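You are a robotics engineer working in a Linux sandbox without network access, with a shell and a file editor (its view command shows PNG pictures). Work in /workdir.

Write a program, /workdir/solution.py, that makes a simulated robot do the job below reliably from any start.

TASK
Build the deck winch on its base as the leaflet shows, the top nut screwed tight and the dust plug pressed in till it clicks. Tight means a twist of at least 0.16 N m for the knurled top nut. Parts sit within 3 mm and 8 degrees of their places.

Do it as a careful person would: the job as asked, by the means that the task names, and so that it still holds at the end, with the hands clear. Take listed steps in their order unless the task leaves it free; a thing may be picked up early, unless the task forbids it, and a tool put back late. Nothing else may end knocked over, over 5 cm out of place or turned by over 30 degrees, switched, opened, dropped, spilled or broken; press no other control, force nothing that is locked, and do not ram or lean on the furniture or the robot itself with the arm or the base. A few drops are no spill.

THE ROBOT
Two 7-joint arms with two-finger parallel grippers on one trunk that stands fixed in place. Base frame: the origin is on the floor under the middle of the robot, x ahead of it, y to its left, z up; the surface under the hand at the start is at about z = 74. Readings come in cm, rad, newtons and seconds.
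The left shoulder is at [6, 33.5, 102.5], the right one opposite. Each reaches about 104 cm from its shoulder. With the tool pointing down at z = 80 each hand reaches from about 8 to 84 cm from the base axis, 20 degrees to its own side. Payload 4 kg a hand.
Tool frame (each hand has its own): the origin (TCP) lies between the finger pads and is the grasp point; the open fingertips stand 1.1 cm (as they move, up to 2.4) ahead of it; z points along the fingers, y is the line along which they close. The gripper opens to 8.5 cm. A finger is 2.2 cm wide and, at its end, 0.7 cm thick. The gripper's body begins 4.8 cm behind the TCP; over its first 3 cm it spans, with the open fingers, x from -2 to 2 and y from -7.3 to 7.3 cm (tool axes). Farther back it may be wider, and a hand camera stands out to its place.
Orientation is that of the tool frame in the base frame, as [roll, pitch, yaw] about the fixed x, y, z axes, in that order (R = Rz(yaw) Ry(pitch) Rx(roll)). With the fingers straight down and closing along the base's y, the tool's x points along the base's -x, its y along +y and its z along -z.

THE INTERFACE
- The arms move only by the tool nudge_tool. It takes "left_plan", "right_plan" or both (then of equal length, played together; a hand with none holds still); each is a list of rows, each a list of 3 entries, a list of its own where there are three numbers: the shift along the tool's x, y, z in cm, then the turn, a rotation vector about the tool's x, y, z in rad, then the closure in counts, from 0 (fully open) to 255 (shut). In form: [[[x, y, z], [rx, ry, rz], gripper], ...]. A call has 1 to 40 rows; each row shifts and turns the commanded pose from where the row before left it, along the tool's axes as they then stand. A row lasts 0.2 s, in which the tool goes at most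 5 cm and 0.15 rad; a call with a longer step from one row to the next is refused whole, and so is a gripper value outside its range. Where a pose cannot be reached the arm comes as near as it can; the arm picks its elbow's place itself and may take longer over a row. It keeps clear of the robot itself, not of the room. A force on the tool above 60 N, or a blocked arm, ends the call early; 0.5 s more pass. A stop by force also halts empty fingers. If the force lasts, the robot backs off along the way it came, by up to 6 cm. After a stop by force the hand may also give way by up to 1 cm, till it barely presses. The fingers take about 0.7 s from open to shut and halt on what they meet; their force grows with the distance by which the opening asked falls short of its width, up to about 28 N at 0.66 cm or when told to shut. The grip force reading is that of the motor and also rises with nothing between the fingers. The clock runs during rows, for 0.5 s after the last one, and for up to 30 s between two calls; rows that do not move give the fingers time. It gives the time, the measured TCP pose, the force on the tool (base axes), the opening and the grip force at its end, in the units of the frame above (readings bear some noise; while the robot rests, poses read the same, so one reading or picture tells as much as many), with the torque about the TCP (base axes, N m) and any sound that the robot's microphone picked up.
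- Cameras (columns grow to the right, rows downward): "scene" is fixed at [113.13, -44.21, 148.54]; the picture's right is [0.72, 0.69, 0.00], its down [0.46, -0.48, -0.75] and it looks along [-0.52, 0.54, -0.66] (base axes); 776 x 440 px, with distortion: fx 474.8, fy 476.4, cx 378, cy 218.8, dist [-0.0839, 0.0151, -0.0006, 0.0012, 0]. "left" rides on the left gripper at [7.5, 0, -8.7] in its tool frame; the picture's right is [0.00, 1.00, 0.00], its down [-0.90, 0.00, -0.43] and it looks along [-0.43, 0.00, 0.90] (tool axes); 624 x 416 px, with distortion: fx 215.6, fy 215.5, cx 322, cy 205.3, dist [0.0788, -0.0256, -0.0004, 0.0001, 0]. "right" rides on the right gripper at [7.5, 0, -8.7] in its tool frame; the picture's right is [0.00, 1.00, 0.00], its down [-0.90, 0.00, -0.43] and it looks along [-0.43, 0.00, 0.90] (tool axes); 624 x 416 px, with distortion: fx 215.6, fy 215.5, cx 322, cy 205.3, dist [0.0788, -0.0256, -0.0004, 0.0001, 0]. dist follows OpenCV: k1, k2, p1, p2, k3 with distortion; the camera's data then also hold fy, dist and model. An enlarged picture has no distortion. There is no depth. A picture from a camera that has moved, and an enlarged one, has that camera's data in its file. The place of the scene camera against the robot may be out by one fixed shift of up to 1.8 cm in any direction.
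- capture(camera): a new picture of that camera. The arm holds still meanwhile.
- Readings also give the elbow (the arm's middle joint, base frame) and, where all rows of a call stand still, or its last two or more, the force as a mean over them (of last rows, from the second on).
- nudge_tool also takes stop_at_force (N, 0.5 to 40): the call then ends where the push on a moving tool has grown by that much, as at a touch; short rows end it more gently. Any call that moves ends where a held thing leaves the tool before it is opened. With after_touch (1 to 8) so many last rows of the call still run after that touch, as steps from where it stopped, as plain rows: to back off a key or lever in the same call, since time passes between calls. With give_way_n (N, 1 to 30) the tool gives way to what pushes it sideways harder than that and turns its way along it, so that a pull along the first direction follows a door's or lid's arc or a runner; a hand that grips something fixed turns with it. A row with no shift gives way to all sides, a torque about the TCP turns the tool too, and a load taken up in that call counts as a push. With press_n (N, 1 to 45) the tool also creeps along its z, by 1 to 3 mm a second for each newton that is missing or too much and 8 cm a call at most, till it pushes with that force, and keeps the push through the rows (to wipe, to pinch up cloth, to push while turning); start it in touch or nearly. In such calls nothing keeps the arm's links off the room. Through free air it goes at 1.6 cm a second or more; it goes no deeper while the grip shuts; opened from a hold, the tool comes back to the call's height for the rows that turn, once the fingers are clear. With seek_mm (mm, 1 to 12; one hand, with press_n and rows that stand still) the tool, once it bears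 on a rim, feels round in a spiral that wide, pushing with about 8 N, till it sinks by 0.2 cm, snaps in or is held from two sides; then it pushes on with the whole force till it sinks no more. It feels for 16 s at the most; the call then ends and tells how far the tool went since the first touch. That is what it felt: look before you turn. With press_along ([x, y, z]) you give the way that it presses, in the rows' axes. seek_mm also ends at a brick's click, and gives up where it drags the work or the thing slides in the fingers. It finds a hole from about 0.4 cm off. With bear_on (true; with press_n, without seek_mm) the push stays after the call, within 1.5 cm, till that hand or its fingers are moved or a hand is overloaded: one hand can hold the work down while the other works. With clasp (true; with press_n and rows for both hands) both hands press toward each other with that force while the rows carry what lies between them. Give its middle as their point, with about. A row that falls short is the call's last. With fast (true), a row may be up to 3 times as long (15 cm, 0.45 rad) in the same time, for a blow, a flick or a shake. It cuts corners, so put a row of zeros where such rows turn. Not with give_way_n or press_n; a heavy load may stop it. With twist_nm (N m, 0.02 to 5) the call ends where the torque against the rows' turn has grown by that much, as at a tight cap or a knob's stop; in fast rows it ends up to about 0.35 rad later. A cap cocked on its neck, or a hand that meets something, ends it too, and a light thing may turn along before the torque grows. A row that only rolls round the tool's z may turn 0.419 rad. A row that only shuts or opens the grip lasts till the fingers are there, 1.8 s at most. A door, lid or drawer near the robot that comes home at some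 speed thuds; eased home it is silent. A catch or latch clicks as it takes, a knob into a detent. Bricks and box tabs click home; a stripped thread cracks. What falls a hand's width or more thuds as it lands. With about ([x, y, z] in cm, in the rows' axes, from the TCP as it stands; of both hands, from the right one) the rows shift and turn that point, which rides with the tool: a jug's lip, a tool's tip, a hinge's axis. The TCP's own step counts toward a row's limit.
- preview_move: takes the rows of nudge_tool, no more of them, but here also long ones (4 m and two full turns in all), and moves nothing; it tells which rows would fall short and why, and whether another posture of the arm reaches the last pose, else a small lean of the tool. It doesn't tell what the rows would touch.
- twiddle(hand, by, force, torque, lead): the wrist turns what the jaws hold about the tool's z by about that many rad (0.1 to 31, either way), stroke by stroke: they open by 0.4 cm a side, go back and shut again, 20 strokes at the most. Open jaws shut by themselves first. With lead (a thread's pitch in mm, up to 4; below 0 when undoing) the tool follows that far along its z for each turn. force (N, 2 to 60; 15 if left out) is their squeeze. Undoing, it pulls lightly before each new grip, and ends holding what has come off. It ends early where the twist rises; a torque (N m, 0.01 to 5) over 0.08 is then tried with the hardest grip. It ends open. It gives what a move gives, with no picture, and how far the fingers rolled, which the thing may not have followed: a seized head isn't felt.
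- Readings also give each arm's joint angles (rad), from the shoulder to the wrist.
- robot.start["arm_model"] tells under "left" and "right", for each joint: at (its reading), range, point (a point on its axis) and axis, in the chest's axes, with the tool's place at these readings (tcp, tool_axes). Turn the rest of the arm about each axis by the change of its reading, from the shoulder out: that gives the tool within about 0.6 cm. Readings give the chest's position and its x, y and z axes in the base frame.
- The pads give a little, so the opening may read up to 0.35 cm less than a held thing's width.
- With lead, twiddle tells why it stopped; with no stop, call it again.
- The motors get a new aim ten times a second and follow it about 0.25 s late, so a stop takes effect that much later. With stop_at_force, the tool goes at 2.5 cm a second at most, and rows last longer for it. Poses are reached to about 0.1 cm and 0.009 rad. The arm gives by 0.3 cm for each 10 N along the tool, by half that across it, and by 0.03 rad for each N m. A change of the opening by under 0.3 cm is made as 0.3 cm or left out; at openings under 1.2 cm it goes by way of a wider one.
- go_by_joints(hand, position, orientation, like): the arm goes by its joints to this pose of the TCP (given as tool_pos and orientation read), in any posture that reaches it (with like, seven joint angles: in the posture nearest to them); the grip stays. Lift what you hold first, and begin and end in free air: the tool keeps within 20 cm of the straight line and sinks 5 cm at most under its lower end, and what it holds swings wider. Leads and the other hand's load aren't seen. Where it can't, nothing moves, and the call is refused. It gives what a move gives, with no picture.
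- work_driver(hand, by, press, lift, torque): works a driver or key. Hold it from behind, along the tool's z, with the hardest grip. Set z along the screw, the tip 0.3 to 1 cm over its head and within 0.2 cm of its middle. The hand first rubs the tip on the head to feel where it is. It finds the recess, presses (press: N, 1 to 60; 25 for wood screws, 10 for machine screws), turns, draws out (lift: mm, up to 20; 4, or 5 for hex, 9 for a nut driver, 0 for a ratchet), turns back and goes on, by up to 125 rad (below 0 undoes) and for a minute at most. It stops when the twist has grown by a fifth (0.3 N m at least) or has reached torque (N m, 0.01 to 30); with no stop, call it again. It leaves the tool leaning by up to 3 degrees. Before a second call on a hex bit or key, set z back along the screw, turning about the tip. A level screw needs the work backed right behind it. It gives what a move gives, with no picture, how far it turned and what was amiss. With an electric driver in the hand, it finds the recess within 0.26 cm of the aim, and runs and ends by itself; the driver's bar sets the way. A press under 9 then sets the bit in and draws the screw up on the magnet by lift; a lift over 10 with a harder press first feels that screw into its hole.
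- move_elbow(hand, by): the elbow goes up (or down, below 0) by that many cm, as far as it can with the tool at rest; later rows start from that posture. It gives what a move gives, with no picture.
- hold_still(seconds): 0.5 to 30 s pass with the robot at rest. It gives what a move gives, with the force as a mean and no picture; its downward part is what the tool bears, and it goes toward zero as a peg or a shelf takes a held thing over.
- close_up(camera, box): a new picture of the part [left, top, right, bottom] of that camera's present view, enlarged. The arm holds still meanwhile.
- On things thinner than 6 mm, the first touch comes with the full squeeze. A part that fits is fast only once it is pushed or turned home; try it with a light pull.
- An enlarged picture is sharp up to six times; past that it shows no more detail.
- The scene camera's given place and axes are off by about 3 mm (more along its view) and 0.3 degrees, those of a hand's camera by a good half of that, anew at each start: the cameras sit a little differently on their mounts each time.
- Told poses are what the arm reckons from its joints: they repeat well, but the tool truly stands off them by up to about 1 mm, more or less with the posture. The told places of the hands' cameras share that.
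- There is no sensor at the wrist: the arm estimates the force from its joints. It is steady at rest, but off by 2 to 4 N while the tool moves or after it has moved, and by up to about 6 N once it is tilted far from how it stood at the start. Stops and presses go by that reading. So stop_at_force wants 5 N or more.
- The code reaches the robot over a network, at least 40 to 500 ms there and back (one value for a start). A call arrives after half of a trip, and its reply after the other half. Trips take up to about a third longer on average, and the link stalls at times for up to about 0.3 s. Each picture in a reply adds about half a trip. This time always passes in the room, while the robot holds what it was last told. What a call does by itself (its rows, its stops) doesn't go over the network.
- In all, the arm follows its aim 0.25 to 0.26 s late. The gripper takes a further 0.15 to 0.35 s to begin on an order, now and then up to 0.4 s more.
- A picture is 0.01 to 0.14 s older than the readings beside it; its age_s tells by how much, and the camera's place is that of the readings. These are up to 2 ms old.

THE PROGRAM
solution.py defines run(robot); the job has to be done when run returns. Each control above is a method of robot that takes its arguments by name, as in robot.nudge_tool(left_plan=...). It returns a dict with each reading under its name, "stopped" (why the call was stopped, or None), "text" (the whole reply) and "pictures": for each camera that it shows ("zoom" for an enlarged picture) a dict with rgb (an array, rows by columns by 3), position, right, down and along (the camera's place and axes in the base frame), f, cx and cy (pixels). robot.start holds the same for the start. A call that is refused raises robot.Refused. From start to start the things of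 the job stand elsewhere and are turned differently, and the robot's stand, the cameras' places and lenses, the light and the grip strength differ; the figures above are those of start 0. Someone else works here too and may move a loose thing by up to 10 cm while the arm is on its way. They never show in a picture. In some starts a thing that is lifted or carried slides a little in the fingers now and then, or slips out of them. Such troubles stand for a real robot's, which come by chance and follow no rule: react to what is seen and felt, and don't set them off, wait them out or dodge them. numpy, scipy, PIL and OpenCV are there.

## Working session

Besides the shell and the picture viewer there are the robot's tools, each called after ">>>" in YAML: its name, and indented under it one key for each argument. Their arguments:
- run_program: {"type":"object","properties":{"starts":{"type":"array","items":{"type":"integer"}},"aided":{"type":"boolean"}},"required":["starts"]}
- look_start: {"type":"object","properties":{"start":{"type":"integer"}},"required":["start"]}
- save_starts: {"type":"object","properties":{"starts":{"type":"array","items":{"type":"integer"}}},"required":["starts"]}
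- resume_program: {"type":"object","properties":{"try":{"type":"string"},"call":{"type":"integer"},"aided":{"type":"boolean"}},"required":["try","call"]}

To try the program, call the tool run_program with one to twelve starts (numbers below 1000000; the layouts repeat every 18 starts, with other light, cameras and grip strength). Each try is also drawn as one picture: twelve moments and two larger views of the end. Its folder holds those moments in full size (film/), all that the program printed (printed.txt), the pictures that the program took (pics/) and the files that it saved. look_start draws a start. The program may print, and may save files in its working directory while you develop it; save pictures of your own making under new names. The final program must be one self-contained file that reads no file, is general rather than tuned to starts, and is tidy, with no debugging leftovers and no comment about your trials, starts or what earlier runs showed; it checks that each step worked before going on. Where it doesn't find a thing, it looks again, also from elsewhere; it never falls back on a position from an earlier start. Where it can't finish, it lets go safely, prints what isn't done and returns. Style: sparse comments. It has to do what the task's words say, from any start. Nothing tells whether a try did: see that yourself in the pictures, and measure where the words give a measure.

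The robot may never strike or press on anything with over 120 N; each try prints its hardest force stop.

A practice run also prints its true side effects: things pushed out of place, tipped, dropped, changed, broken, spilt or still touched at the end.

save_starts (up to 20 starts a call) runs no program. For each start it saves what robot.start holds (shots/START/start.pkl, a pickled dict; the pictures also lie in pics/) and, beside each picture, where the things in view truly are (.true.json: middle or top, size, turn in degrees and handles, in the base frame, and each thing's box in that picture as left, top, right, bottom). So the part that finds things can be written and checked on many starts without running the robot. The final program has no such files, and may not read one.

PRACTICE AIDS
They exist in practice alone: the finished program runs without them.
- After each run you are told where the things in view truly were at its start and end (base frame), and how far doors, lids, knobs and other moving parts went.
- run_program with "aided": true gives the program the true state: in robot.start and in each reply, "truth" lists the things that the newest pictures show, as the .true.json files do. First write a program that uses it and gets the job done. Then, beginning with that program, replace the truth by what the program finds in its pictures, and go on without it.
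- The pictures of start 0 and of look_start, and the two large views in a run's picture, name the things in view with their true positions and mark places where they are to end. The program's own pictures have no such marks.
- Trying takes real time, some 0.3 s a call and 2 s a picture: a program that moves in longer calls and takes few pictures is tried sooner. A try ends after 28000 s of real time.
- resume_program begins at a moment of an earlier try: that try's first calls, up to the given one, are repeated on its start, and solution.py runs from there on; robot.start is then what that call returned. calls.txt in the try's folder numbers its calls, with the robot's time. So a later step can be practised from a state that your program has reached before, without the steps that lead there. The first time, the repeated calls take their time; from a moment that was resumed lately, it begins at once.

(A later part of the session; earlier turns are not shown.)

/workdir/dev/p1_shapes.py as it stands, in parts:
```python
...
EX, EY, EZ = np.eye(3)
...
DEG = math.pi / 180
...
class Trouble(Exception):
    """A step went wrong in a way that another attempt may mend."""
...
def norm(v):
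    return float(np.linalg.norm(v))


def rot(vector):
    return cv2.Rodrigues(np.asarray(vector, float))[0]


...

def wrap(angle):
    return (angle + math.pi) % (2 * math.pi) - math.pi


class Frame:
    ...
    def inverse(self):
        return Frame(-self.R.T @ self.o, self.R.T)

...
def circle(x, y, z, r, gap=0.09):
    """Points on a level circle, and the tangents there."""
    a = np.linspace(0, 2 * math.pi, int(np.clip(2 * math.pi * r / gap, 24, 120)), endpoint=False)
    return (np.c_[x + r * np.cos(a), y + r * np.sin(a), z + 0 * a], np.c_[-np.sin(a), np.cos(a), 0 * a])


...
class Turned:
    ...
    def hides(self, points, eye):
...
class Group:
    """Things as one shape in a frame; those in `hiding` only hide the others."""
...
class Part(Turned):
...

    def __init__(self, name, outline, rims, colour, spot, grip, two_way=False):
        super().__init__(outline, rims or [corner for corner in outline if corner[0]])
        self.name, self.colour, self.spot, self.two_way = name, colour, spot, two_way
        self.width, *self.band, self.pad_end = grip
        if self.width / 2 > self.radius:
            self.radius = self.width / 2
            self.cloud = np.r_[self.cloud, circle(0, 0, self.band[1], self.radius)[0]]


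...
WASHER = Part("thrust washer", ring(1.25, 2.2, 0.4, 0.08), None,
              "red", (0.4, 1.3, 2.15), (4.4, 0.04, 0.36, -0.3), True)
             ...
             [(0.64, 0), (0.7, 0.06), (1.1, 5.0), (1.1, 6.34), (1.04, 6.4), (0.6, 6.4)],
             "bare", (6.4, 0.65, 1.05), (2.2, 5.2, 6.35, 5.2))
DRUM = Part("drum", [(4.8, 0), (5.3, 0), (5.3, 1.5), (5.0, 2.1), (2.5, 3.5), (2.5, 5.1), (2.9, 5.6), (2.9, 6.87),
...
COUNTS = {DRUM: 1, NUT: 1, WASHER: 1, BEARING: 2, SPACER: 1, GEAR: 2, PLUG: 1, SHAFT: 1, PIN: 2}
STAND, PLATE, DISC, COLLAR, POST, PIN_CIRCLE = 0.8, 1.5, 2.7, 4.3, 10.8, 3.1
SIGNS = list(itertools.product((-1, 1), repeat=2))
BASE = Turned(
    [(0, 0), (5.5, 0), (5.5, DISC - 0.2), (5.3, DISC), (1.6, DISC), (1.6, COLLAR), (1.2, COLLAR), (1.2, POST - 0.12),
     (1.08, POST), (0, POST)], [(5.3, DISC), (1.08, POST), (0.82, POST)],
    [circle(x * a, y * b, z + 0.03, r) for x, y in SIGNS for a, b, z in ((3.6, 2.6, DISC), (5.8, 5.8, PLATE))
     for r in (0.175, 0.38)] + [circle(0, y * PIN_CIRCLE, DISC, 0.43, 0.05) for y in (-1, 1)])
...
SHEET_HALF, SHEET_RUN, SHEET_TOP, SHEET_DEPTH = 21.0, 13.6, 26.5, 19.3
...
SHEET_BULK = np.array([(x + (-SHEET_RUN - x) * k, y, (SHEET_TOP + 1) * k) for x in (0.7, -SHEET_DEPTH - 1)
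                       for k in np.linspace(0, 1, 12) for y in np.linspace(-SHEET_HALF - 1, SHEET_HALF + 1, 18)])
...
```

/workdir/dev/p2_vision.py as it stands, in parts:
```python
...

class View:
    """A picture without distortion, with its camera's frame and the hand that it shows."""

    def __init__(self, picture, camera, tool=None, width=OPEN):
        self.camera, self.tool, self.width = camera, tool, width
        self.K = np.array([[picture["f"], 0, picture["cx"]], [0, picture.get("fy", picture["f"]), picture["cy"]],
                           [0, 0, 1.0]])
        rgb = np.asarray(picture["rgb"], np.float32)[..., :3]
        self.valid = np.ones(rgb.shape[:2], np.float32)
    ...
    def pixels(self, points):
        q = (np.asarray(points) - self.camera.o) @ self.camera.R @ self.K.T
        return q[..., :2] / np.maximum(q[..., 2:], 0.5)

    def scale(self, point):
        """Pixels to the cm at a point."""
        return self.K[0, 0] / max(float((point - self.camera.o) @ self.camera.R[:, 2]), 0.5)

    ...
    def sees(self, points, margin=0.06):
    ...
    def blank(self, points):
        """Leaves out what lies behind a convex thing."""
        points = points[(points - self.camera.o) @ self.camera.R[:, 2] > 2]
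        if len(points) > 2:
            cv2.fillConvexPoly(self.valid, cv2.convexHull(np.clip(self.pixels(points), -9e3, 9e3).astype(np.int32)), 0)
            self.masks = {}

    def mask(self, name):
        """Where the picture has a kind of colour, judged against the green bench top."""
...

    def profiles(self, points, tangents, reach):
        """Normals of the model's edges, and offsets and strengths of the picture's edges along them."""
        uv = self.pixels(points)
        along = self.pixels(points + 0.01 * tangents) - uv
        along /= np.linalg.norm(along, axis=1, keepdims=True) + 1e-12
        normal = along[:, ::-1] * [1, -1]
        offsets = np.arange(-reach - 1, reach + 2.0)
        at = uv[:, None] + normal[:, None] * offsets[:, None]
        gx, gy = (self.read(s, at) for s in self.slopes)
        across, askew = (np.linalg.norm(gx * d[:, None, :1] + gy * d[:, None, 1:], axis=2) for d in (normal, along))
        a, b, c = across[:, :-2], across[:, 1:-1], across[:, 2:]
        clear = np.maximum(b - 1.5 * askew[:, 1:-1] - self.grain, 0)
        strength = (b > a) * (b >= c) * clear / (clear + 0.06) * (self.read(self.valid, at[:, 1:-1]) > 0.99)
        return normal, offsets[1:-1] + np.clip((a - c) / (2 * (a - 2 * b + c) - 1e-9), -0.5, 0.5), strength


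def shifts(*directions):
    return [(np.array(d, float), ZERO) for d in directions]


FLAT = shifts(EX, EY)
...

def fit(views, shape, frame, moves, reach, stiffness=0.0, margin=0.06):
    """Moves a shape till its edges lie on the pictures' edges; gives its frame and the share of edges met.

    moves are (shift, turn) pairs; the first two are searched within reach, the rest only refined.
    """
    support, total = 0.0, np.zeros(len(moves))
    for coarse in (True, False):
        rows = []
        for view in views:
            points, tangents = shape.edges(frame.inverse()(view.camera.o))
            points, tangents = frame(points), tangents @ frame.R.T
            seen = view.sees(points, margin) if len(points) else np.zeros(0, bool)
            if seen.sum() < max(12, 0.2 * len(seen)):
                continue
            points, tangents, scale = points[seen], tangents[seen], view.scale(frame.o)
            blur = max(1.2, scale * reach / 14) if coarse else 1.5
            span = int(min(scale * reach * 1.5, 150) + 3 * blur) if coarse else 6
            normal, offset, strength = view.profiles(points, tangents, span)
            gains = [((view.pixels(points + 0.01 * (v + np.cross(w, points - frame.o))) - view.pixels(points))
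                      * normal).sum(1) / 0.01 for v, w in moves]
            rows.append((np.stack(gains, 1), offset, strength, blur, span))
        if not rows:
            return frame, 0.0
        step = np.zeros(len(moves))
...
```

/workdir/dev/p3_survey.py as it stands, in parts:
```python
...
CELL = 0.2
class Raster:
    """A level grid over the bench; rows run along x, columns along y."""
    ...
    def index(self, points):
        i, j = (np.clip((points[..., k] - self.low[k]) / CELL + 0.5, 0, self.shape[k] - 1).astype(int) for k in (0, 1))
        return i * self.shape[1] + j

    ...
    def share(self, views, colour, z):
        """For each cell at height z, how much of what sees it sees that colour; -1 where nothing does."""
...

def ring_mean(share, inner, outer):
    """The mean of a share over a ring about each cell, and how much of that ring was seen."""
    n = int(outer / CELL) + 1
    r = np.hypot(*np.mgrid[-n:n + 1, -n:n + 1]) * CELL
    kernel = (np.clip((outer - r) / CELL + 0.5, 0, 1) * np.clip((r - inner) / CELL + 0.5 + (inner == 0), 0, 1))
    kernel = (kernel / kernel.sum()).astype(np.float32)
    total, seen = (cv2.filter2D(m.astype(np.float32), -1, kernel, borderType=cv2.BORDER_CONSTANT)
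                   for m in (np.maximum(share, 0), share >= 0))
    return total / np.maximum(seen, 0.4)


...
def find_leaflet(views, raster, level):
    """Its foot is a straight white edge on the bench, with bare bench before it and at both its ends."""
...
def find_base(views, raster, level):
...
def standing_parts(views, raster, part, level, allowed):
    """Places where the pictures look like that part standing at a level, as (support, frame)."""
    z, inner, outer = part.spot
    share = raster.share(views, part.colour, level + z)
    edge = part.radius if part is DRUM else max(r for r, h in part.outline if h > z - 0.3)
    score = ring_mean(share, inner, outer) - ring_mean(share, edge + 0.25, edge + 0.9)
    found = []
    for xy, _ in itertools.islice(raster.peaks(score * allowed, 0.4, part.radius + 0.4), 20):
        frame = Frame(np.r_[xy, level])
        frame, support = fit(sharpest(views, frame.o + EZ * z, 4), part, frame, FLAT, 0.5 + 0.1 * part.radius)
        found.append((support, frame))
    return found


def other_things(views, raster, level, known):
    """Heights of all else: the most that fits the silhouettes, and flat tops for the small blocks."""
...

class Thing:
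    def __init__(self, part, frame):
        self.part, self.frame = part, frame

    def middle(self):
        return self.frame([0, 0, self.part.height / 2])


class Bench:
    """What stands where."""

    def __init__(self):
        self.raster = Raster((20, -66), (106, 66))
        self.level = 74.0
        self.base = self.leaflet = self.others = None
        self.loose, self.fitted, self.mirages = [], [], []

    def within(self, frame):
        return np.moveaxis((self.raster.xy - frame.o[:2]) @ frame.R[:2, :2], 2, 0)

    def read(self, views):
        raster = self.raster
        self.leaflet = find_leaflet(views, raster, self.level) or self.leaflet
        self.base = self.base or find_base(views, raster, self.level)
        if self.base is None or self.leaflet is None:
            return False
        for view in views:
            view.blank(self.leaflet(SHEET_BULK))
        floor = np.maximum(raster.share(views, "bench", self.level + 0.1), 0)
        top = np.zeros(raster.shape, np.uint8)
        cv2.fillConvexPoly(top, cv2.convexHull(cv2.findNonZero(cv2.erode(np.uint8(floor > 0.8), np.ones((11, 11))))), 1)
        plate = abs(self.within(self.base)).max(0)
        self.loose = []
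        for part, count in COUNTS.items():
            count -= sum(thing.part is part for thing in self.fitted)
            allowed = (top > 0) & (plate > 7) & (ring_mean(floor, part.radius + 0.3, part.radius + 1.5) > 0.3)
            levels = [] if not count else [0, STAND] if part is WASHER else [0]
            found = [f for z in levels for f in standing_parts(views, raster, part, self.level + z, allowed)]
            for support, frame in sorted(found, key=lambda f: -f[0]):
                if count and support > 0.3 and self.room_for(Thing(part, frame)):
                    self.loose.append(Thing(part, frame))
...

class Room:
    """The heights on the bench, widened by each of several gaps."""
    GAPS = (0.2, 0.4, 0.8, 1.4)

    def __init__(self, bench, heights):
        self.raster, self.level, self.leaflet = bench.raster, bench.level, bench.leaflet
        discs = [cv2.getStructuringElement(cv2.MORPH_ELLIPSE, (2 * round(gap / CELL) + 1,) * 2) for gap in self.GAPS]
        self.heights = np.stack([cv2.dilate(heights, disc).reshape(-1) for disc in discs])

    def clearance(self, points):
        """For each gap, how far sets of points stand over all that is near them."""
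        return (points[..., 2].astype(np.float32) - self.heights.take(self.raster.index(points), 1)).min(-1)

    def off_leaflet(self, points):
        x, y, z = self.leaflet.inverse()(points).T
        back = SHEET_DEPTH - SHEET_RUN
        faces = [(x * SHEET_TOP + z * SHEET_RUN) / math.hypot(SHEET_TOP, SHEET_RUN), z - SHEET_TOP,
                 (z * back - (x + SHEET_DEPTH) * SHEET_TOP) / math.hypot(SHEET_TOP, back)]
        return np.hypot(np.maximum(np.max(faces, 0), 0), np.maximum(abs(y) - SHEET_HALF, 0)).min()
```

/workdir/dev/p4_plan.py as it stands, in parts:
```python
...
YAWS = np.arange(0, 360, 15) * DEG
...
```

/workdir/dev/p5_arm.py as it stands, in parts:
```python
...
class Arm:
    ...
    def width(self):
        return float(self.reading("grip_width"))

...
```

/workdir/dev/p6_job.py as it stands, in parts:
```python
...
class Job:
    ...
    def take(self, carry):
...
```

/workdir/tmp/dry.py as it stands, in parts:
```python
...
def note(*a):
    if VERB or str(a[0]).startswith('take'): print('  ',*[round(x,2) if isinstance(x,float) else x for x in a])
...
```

View /workdir/tmp/m.png

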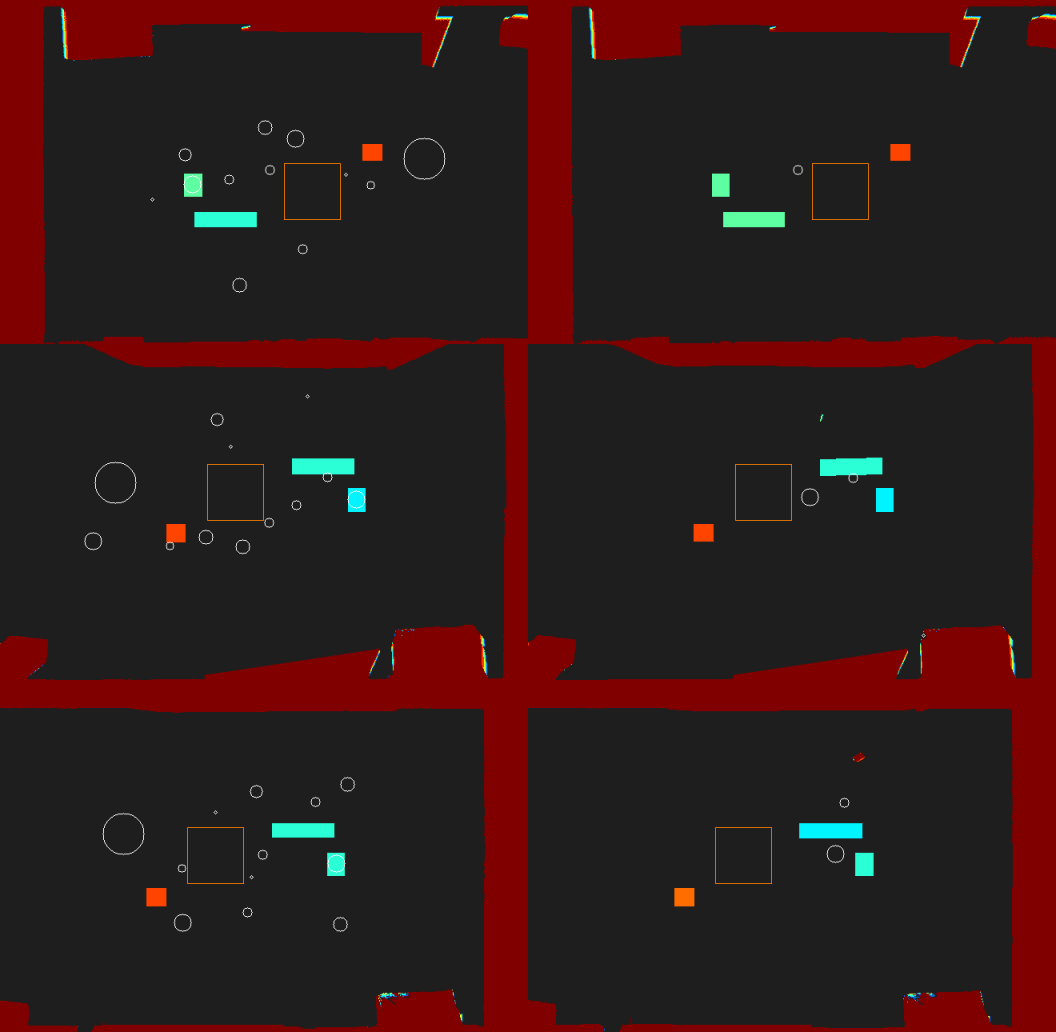

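```bash
cd /workdir && mkdir -p bak && cp -r dev bak/dev_ctx4 && ls -t tmp/*.py | head -5 && grep -l "tilt" tmp/t3*.py | tail -2 | xargs tail -n 14 | cut -c1-220
```

```text
tmp/t41.py
tmp/t40.py
tmp/pk.py
tmp/lg.py
tmp/dry.py
```

```bash
cd /workdir && python3 - <<'E'
import re
def sub(f,a,b,n=1):
    s=open(f).read(); assert s.count(a)>=1,(f,a); assert n!=1 or s.count(a)==1,(f,a,s.count(a)); open(f,'w').write(s.replace(a,b))
# ---- p1
f='dev/p1_shapes.py'
sub(f,'''def wrap(angle):''','''def leaning(heading, lean):
    return rot(EZ * heading) @ rot(EY * lean)


def wrap(angle):''')
sub(f,'''    def __init__(self, name, outline, rims, colour, spot, grip, two_way=False):''','''    def __init__(self, name, outline, rims, colour, spot, grip, two_way=False, lying=90):''')
sub(f,'''            self.cloud = np.r_[self.cloud, circle(0, 0, self.band[1], self.radius)[0]]
''','''            self.cloud = np.concatenate([self.cloud] + [circle(0, 0, z, self.radius)[0] for z in self.band])
        self.lying, self.size = lying * DEG, max(self.radius, self.height / 2)
''')
sub(f,'''(2.2, 5.2, 6.35, 5.2))''','''(2.2, 5.2, 6.35, 5.2), lying=85.4)''')
# ---- p2
f='dev/p2_vision.py'
sub(f,'''    def profiles(self, points, tangents, reach):''','''    def mute(self, shape, frame):
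        """Wipes out the edges that a known thing accounts for."""
        points, tangents = shape.edges(frame.inverse()(self.camera.o))
        strokes = self.pixels(frame(points[:, None] + tangents[:, None] * [[-0.15], [0.15]]))
        known = np.zeros(self.valid.shape, np.uint8)
        cv2.polylines(known, np.round(np.clip(strokes, -9e3, 9e3)).astype(np.int32), False, 1, 5)
        for slope in self.slopes:
            slope[known > 0] = 0

    def nearness(self, blur):
        """For each of several directions, one under the other: how near each pixel is to an edge that runs so."""
        gx, gy = self.slopes
        floor = 1000 * (0.03 + self.grain)
        edges = cv2.Canny(np.int16(1000 * gx), np.int16(1000 * gy), floor, 1.5 * floor, L2gradient=True) > 0
        angle = np.arctan2(2 * (gx * gy).sum(2), (gx * gx - gy * gy).sum(2)) / 2 + math.pi / 2
        fields = []
        for direction in np.arange(BINS) * math.pi / BINS:
            along = edges & (np.cos(2 * (angle - direction)) > 0.8) & (self.valid > 0)
            near = np.exp(-0.5 * (cv2.distanceTransform(np.uint8(~along), cv2.DIST_L2, 3) / blur) ** 2)
            fields.append(near - 0.5 * cv2.GaussianBlur(near, (0, 0), 4 * blur))
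        return np.concatenate(fields)

    def profiles(self, points, tangents, reach):''')
sub(f,'''class View:''','''BINS = 12


class View:''')
sub(f,'''def fit(views, shape, frame, moves, reach, stiffness=0.0, margin=0.06):''','''def turns(frame, pivot, *axes):
    return [(np.cross(0.2 * axis, frame.o - pivot), 0.2 * axis) for axis in axes]


def fit(views, shape, frame, moves, reach, stiffness=0.0, margin=0.06, rough=0.0):''')
sub(f,'''    moves are (shift, turn) pairs; the first two are searched within reach, the rest only refined.''','''    moves are (shift, turn) pairs; the first two are searched within reach, the rest refined from `rough` off.''')
sub(f,'''blur = max(1.2, scale * reach / 14) if coarse else 1.5''','''blur = max(1.2, scale * reach / 14, scale * rough) if coarse else 1.5''')
# ---- p3
f='dev/p3_survey.py'
s=open(f).read()
a=s.index('class Thing:'); b=s.index('class Room:')
s=s[:a]+'''class Thing:
    """A part in a place; it is `sure` once it has been made out from several sides."""

    def __init__(self, part, frame, sure=False):
        self.part, self.frame, self.sure = part, frame, sure

    def middle(self):
        return self.frame([0, 0, self.part.height / 2])

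    def points(self):
        return self.frame(self.part.cloud)


def lowest(points, cell):
    """The lowest of the points in each upright column of a width."""
    order = np.argsort(points[:, 2])
    return points[order[np.unique((np.round(points[:, :2] / cell) * cell)[order], axis=0, return_index=True)[1]]]


def rough_places(views, raster, grounds, part, point, reach):
    """Tries a part in every attitude, let down on the ground about a point; gives the best matches first."""
    blur, centre, found = max(0.12, 0.08 * part.size), EZ * part.height / 2, []
    cells = raster.xy[::int(blur / CELL) + 1, ::int(blur / CELL) + 1]
    cells = cells[np.linalg.norm(cells - point[:2], axis=2) < reach]
    fields = [view.nearness(blur * view.scale(point)) for view in views]
    for lean in np.arange(0, 91 if part.two_way else 181, 15) * DEG:
        for heading in np.linspace(0, 2 * math.pi, max(1, round(24 * math.sin(lean))), endpoint=False):
            R = leaning(heading, lean)
            skin = lowest((part.cloud - centre) @ R.T, 3 * blur)
            under = raster.index(cells[:, None] + skin[:, :2])
            middles = np.concatenate([np.c_[cells, (ground.take(under) - skin[:, 2]).max(1)] for ground in grounds])
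            score = np.zeros(len(middles))
            for view, field in zip(views, fields):
                points, tangents = part.edges((view.camera.o - point) @ R + centre)
                some = np.linspace(0, len(points) - 1, 60).astype(int)
                points, tangents = (points[some] - centre) @ R.T, tangents[some] @ R.T
                du, dv = (view.pixels(point + points + 0.01 * tangents) - view.pixels(point + points)).T
                rows, to_picture = view.valid.shape[0], np.float32(view.K @ view.camera.R.T)
                u, v, w = (np.float32((middles - view.camera.o) @ axis)[:, None] + np.float32(points @ axis)
                           for axis in to_picture)
                layer = np.float32(np.round(np.arctan2(dv, du) * BINS / math.pi) % BINS)
                score += cv2.remap(field, u / w, np.clip(v / w, 0, rows - 1) + rows * layer, cv2.INTER_NEAREST).mean(1)
            for _ in range(3):
                best = middles[score.argmax()]
                found.append((score.max(), Thing(part, Frame(best - R @ centre, R), True)))
                score[np.linalg.norm(middles - best, axis=1) < 1] = -9
    kept = []
    for _, thing in sorted(found, key=lambda pair: -pair[0]):
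        if len(kept) < 30 and all(norm(thing.middle() - t.middle()) > 4 * blur
                                  or abs(thing.frame.R[:, 2] @ t.frame.R[:, 2]) < 0.92 for t in kept):
            kept.append(thing)
    return kept


def refine(views, thing, others):
    """Fits a thing's place and tilt; gives the share of its edges that is met."""
    for rough in (0.12, 0.06):
        frame = thing.frame
        moves = FLAT + shifts(EZ) + turns(frame, thing.middle(), *frame.R.T[:2])
        thing.frame, support = fit(views, Group(frame, [thing], others), frame, moves, 0.2, 20.0, rough=rough)
    return support


def colour_share(views, thing, others):
    """How much of a thing's face has its colour."""
    points, shares = thing.points()[::max(1, len(thing.part.cloud) // 300)], [np.zeros(20)]
    for view in views:
        seen = view.sees(points)
        for other in [thing] + others:
            local = other.frame.inverse()
            seen &= ~other.part.hides(local(points), local(view.camera.o))
        shares.append(view.read(view.mask(thing.part.colour), view.pixels(points))[seen])
    return float(np.concatenate(shares).mean())


class Bench:
    """What stands where. `others` are the heights of all that has no model, `fixed` the same as first seen."""

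    def __init__(self):
        self.raster = Raster((20, -66), (106, 66))
        self.level = 74.0
        self.base = self.leaflet = self.others = self.fixed = self.top = None
        self.loose, self.fitted, self.misses = [], [], []

    def within(self, frame):
        return np.moveaxis((self.raster.xy - frame.o[:2]) @ frame.R[:2, :2], 2, 0)

    def built(self):
        return [Thing(BASE, self.base)] + self.fitted

    def missed(self, thing):
        """The hand's poses in the failed attempts on a thing."""
        return [pose for old, pose in self.misses if old.part is thing.part and norm(old.middle() - thing.middle()) < 1]

    def read(self, views):
        raster = self.raster
        self.leaflet = find_leaflet(views, raster, self.level) or self.leaflet
        self.base = self.base or find_base(views, raster, self.level)
        if self.base is None or self.leaflet is None:
            raise Trouble("the base or the leaflet is not to be seen")
        for view in views:
            view.blank(self.leaflet(SHEET_BULK))
        floor = np.maximum(raster.share(views, "bench", self.level + 0.1), 0)
        green = cv2.findNonZero(cv2.erode(np.uint8(floor > 0.8), np.ones((11, 11))))
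        self.top = cv2.fillConvexPoly(np.zeros(raster.shape, np.uint8), cv2.convexHull(green), 1) > 0
        plate = abs(self.within(self.base)).max(0)
        self.loose = []
        for part, count in COUNTS.items():
            count -= sum(thing.part is part for thing in self.fitted)
            allowed = self.top & (plate > 7) & (ring_mean(floor, part.radius + 0.3, part.radius + 1.5) > 0.3)
            levels = [] if not count else [0, STAND] if part is WASHER else [0]
            found = [(support - 0.15 * len(self.missed(thing)), thing) for z in levels
                     for support, thing in standing_parts(views, raster, part, self.level + z, allowed)]
            for support, thing in sorted(found, key=lambda pair: -pair[0]):
                apart = all(norm((thing.frame.o - t.frame.o)[:2]) > max(part.radius, t.part.radius) + 0.2
                            for t in self.loose)
                if count and apart and support > 0.3:
                    self.loose.append(thing)
                    count -= 1
        x, y = self.within(self.leaflet)
        known = (plate < 7.4) | ((x < 1.5) & (x > -SHEET_DEPTH) & (abs(y) < SHEET_HALF + 2))
        for thing in self.loose:
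            if thing.frame.o[2] < self.level + STAND / 2:
                known |= np.hypot(*self.within(thing.frame)) < thing.part.radius + 0.35
        self.others = other_things(views, raster, self.level, known)
        if self.fixed is None:
            self.fixed = self.others.copy()

    def blobs(self, where):
        """The middles of the patches on the bench that might be a part."""
        _, _, stats, middles = cv2.connectedComponentsWithStats(np.uint8(where & self.top))
        return [np.r_[self.raster.low + CELL * middle[::-1], self.level + 1]
                for area, middle in zip(stats[:, cv2.CC_STAT_AREA] * CELL ** 2, middles) if 0.3 < area < 130]

    def hiding_places(self, seat, near):
        """Where to look for a part that went astray near a point, the likeliest first."""
        def ordered(points):
            return sorted(points, key=lambda point: norm((point - near)[:2]))

        new = self.blobs(self.others > cv2.dilate(self.fixed, disc(0.6)) * 1.5)
        corners = [self.base([6 * x, 6 * y, PLATE]) for x, y in SIGNS]
        around = [np.r_[near[:2], self.level + 1] + rot(EZ * yaw) @ EX * 10 for yaw in YAWS[::4]]
        return (ordered(new + [self.base(EZ * DISC)])[:5] + [seat.middle()]
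                + ordered(corners + self.blobs(self.others > 0))[:8] + ordered(around))

    def identify(self, views, seat, point):
        """The best match for a part in close pictures of a point, be it on its seat, as (likeness, thing)."""
        part, built = seat.part, self.built()
        for view in views:
            view.mute(Group(self.base, built + self.loose), self.base)
        grounds = [self.heights(self.fixed), self.heights(0 * self.fixed)]
        things = rough_places(views, self.raster, grounds, part, point, 9)
        things += [Thing(part, seat.frame, True)] * (norm(seat.middle() - point) < 6)
        found = [(0.0, None)]
        for thing in things:
            support = refine(views, thing, built)
            if all(norm(thing.middle() - other.middle()) > 0.5 for other in self.loose + self.fitted):
                likeness = support * (0.4 + 0.6 * min(colour_share(views, thing, built) / 0.7, 1))
                found.append((likeness - 0.05 * len(self.missed(thing)), thing))
        return max(found, key=lambda pair: pair[0])

    def adopt(self, thing):
        """Takes a thing among the loose ones, and its shape out of the heights."""
        points, cover = thing.points(), np.zeros(self.raster.shape, np.uint8)
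        cover.flat[self.raster.index(points)] = 1
        close, near = (cv2.dilate(cover, disc(gap)) > 0 for gap in (0.4, 1.2))
        self.fixed[close] = np.minimum(self.fixed[close], max(points[:, 2].min() - self.level, 0))
        self.others[near] = self.fixed[near]
        self.loose.append(thing)

    def heights(self, others, without=None, post=True):
        heights = others + np.float32(self.level)
        heights[abs(self.within(self.base)).max(0) < 7.05] = self.level + PLATE
        x, y = self.within(self.leaflet)
        roof = np.minimum((0.3 - x) / SHEET_RUN, (x + SHEET_DEPTH + 1) / (SHEET_DEPTH - SHEET_RUN))
        np.maximum(heights, self.level + np.minimum(roof, 1) * SHEET_TOP * (abs(y) < SHEET_HALF + 0.3), out=heights)
        points = np.concatenate([self.base(BASE.cloud[post | (BASE.cloud[:, 2] <= COLLAR)])]
                                + [thing.points() for thing in self.loose + self.fitted if thing is not without])
        np.maximum.at(heights.reshape(-1), self.raster.index(points), points[:, 2])
        return heights

    def room(self, without=None, post=True):
        return Room(self, self.heights(self.others, without, post))


'''+s[b:]
s=s.replace('''        discs = [cv2.getStructuringElement(cv2.MORPH_ELLIPSE, (2 * round(gap / CELL) + 1,) * 2) for gap in self.GAPS]
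        self.heights = np.stack([cv2.dilate(heights, disc).reshape(-1) for disc in discs])''','''        self.heights = np.stack([cv2.dilate(heights, disc(gap)).reshape(-1) for gap in self.GAPS])''')
s=s.replace('''def ring_mean(''','''def disc(radius):
    return cv2.getStructuringElement(cv2.MORPH_ELLIPSE, (2 * round(radius / CELL) + 1,) * 2)


def ring_mean(''')
s=s.replace("as (support, frame).","as (support, thing).").replace("found.append((support, frame))","found.append((support, Thing(part, frame)))")
open(f,'w').write(s)
E
```

```text
(no output)
```

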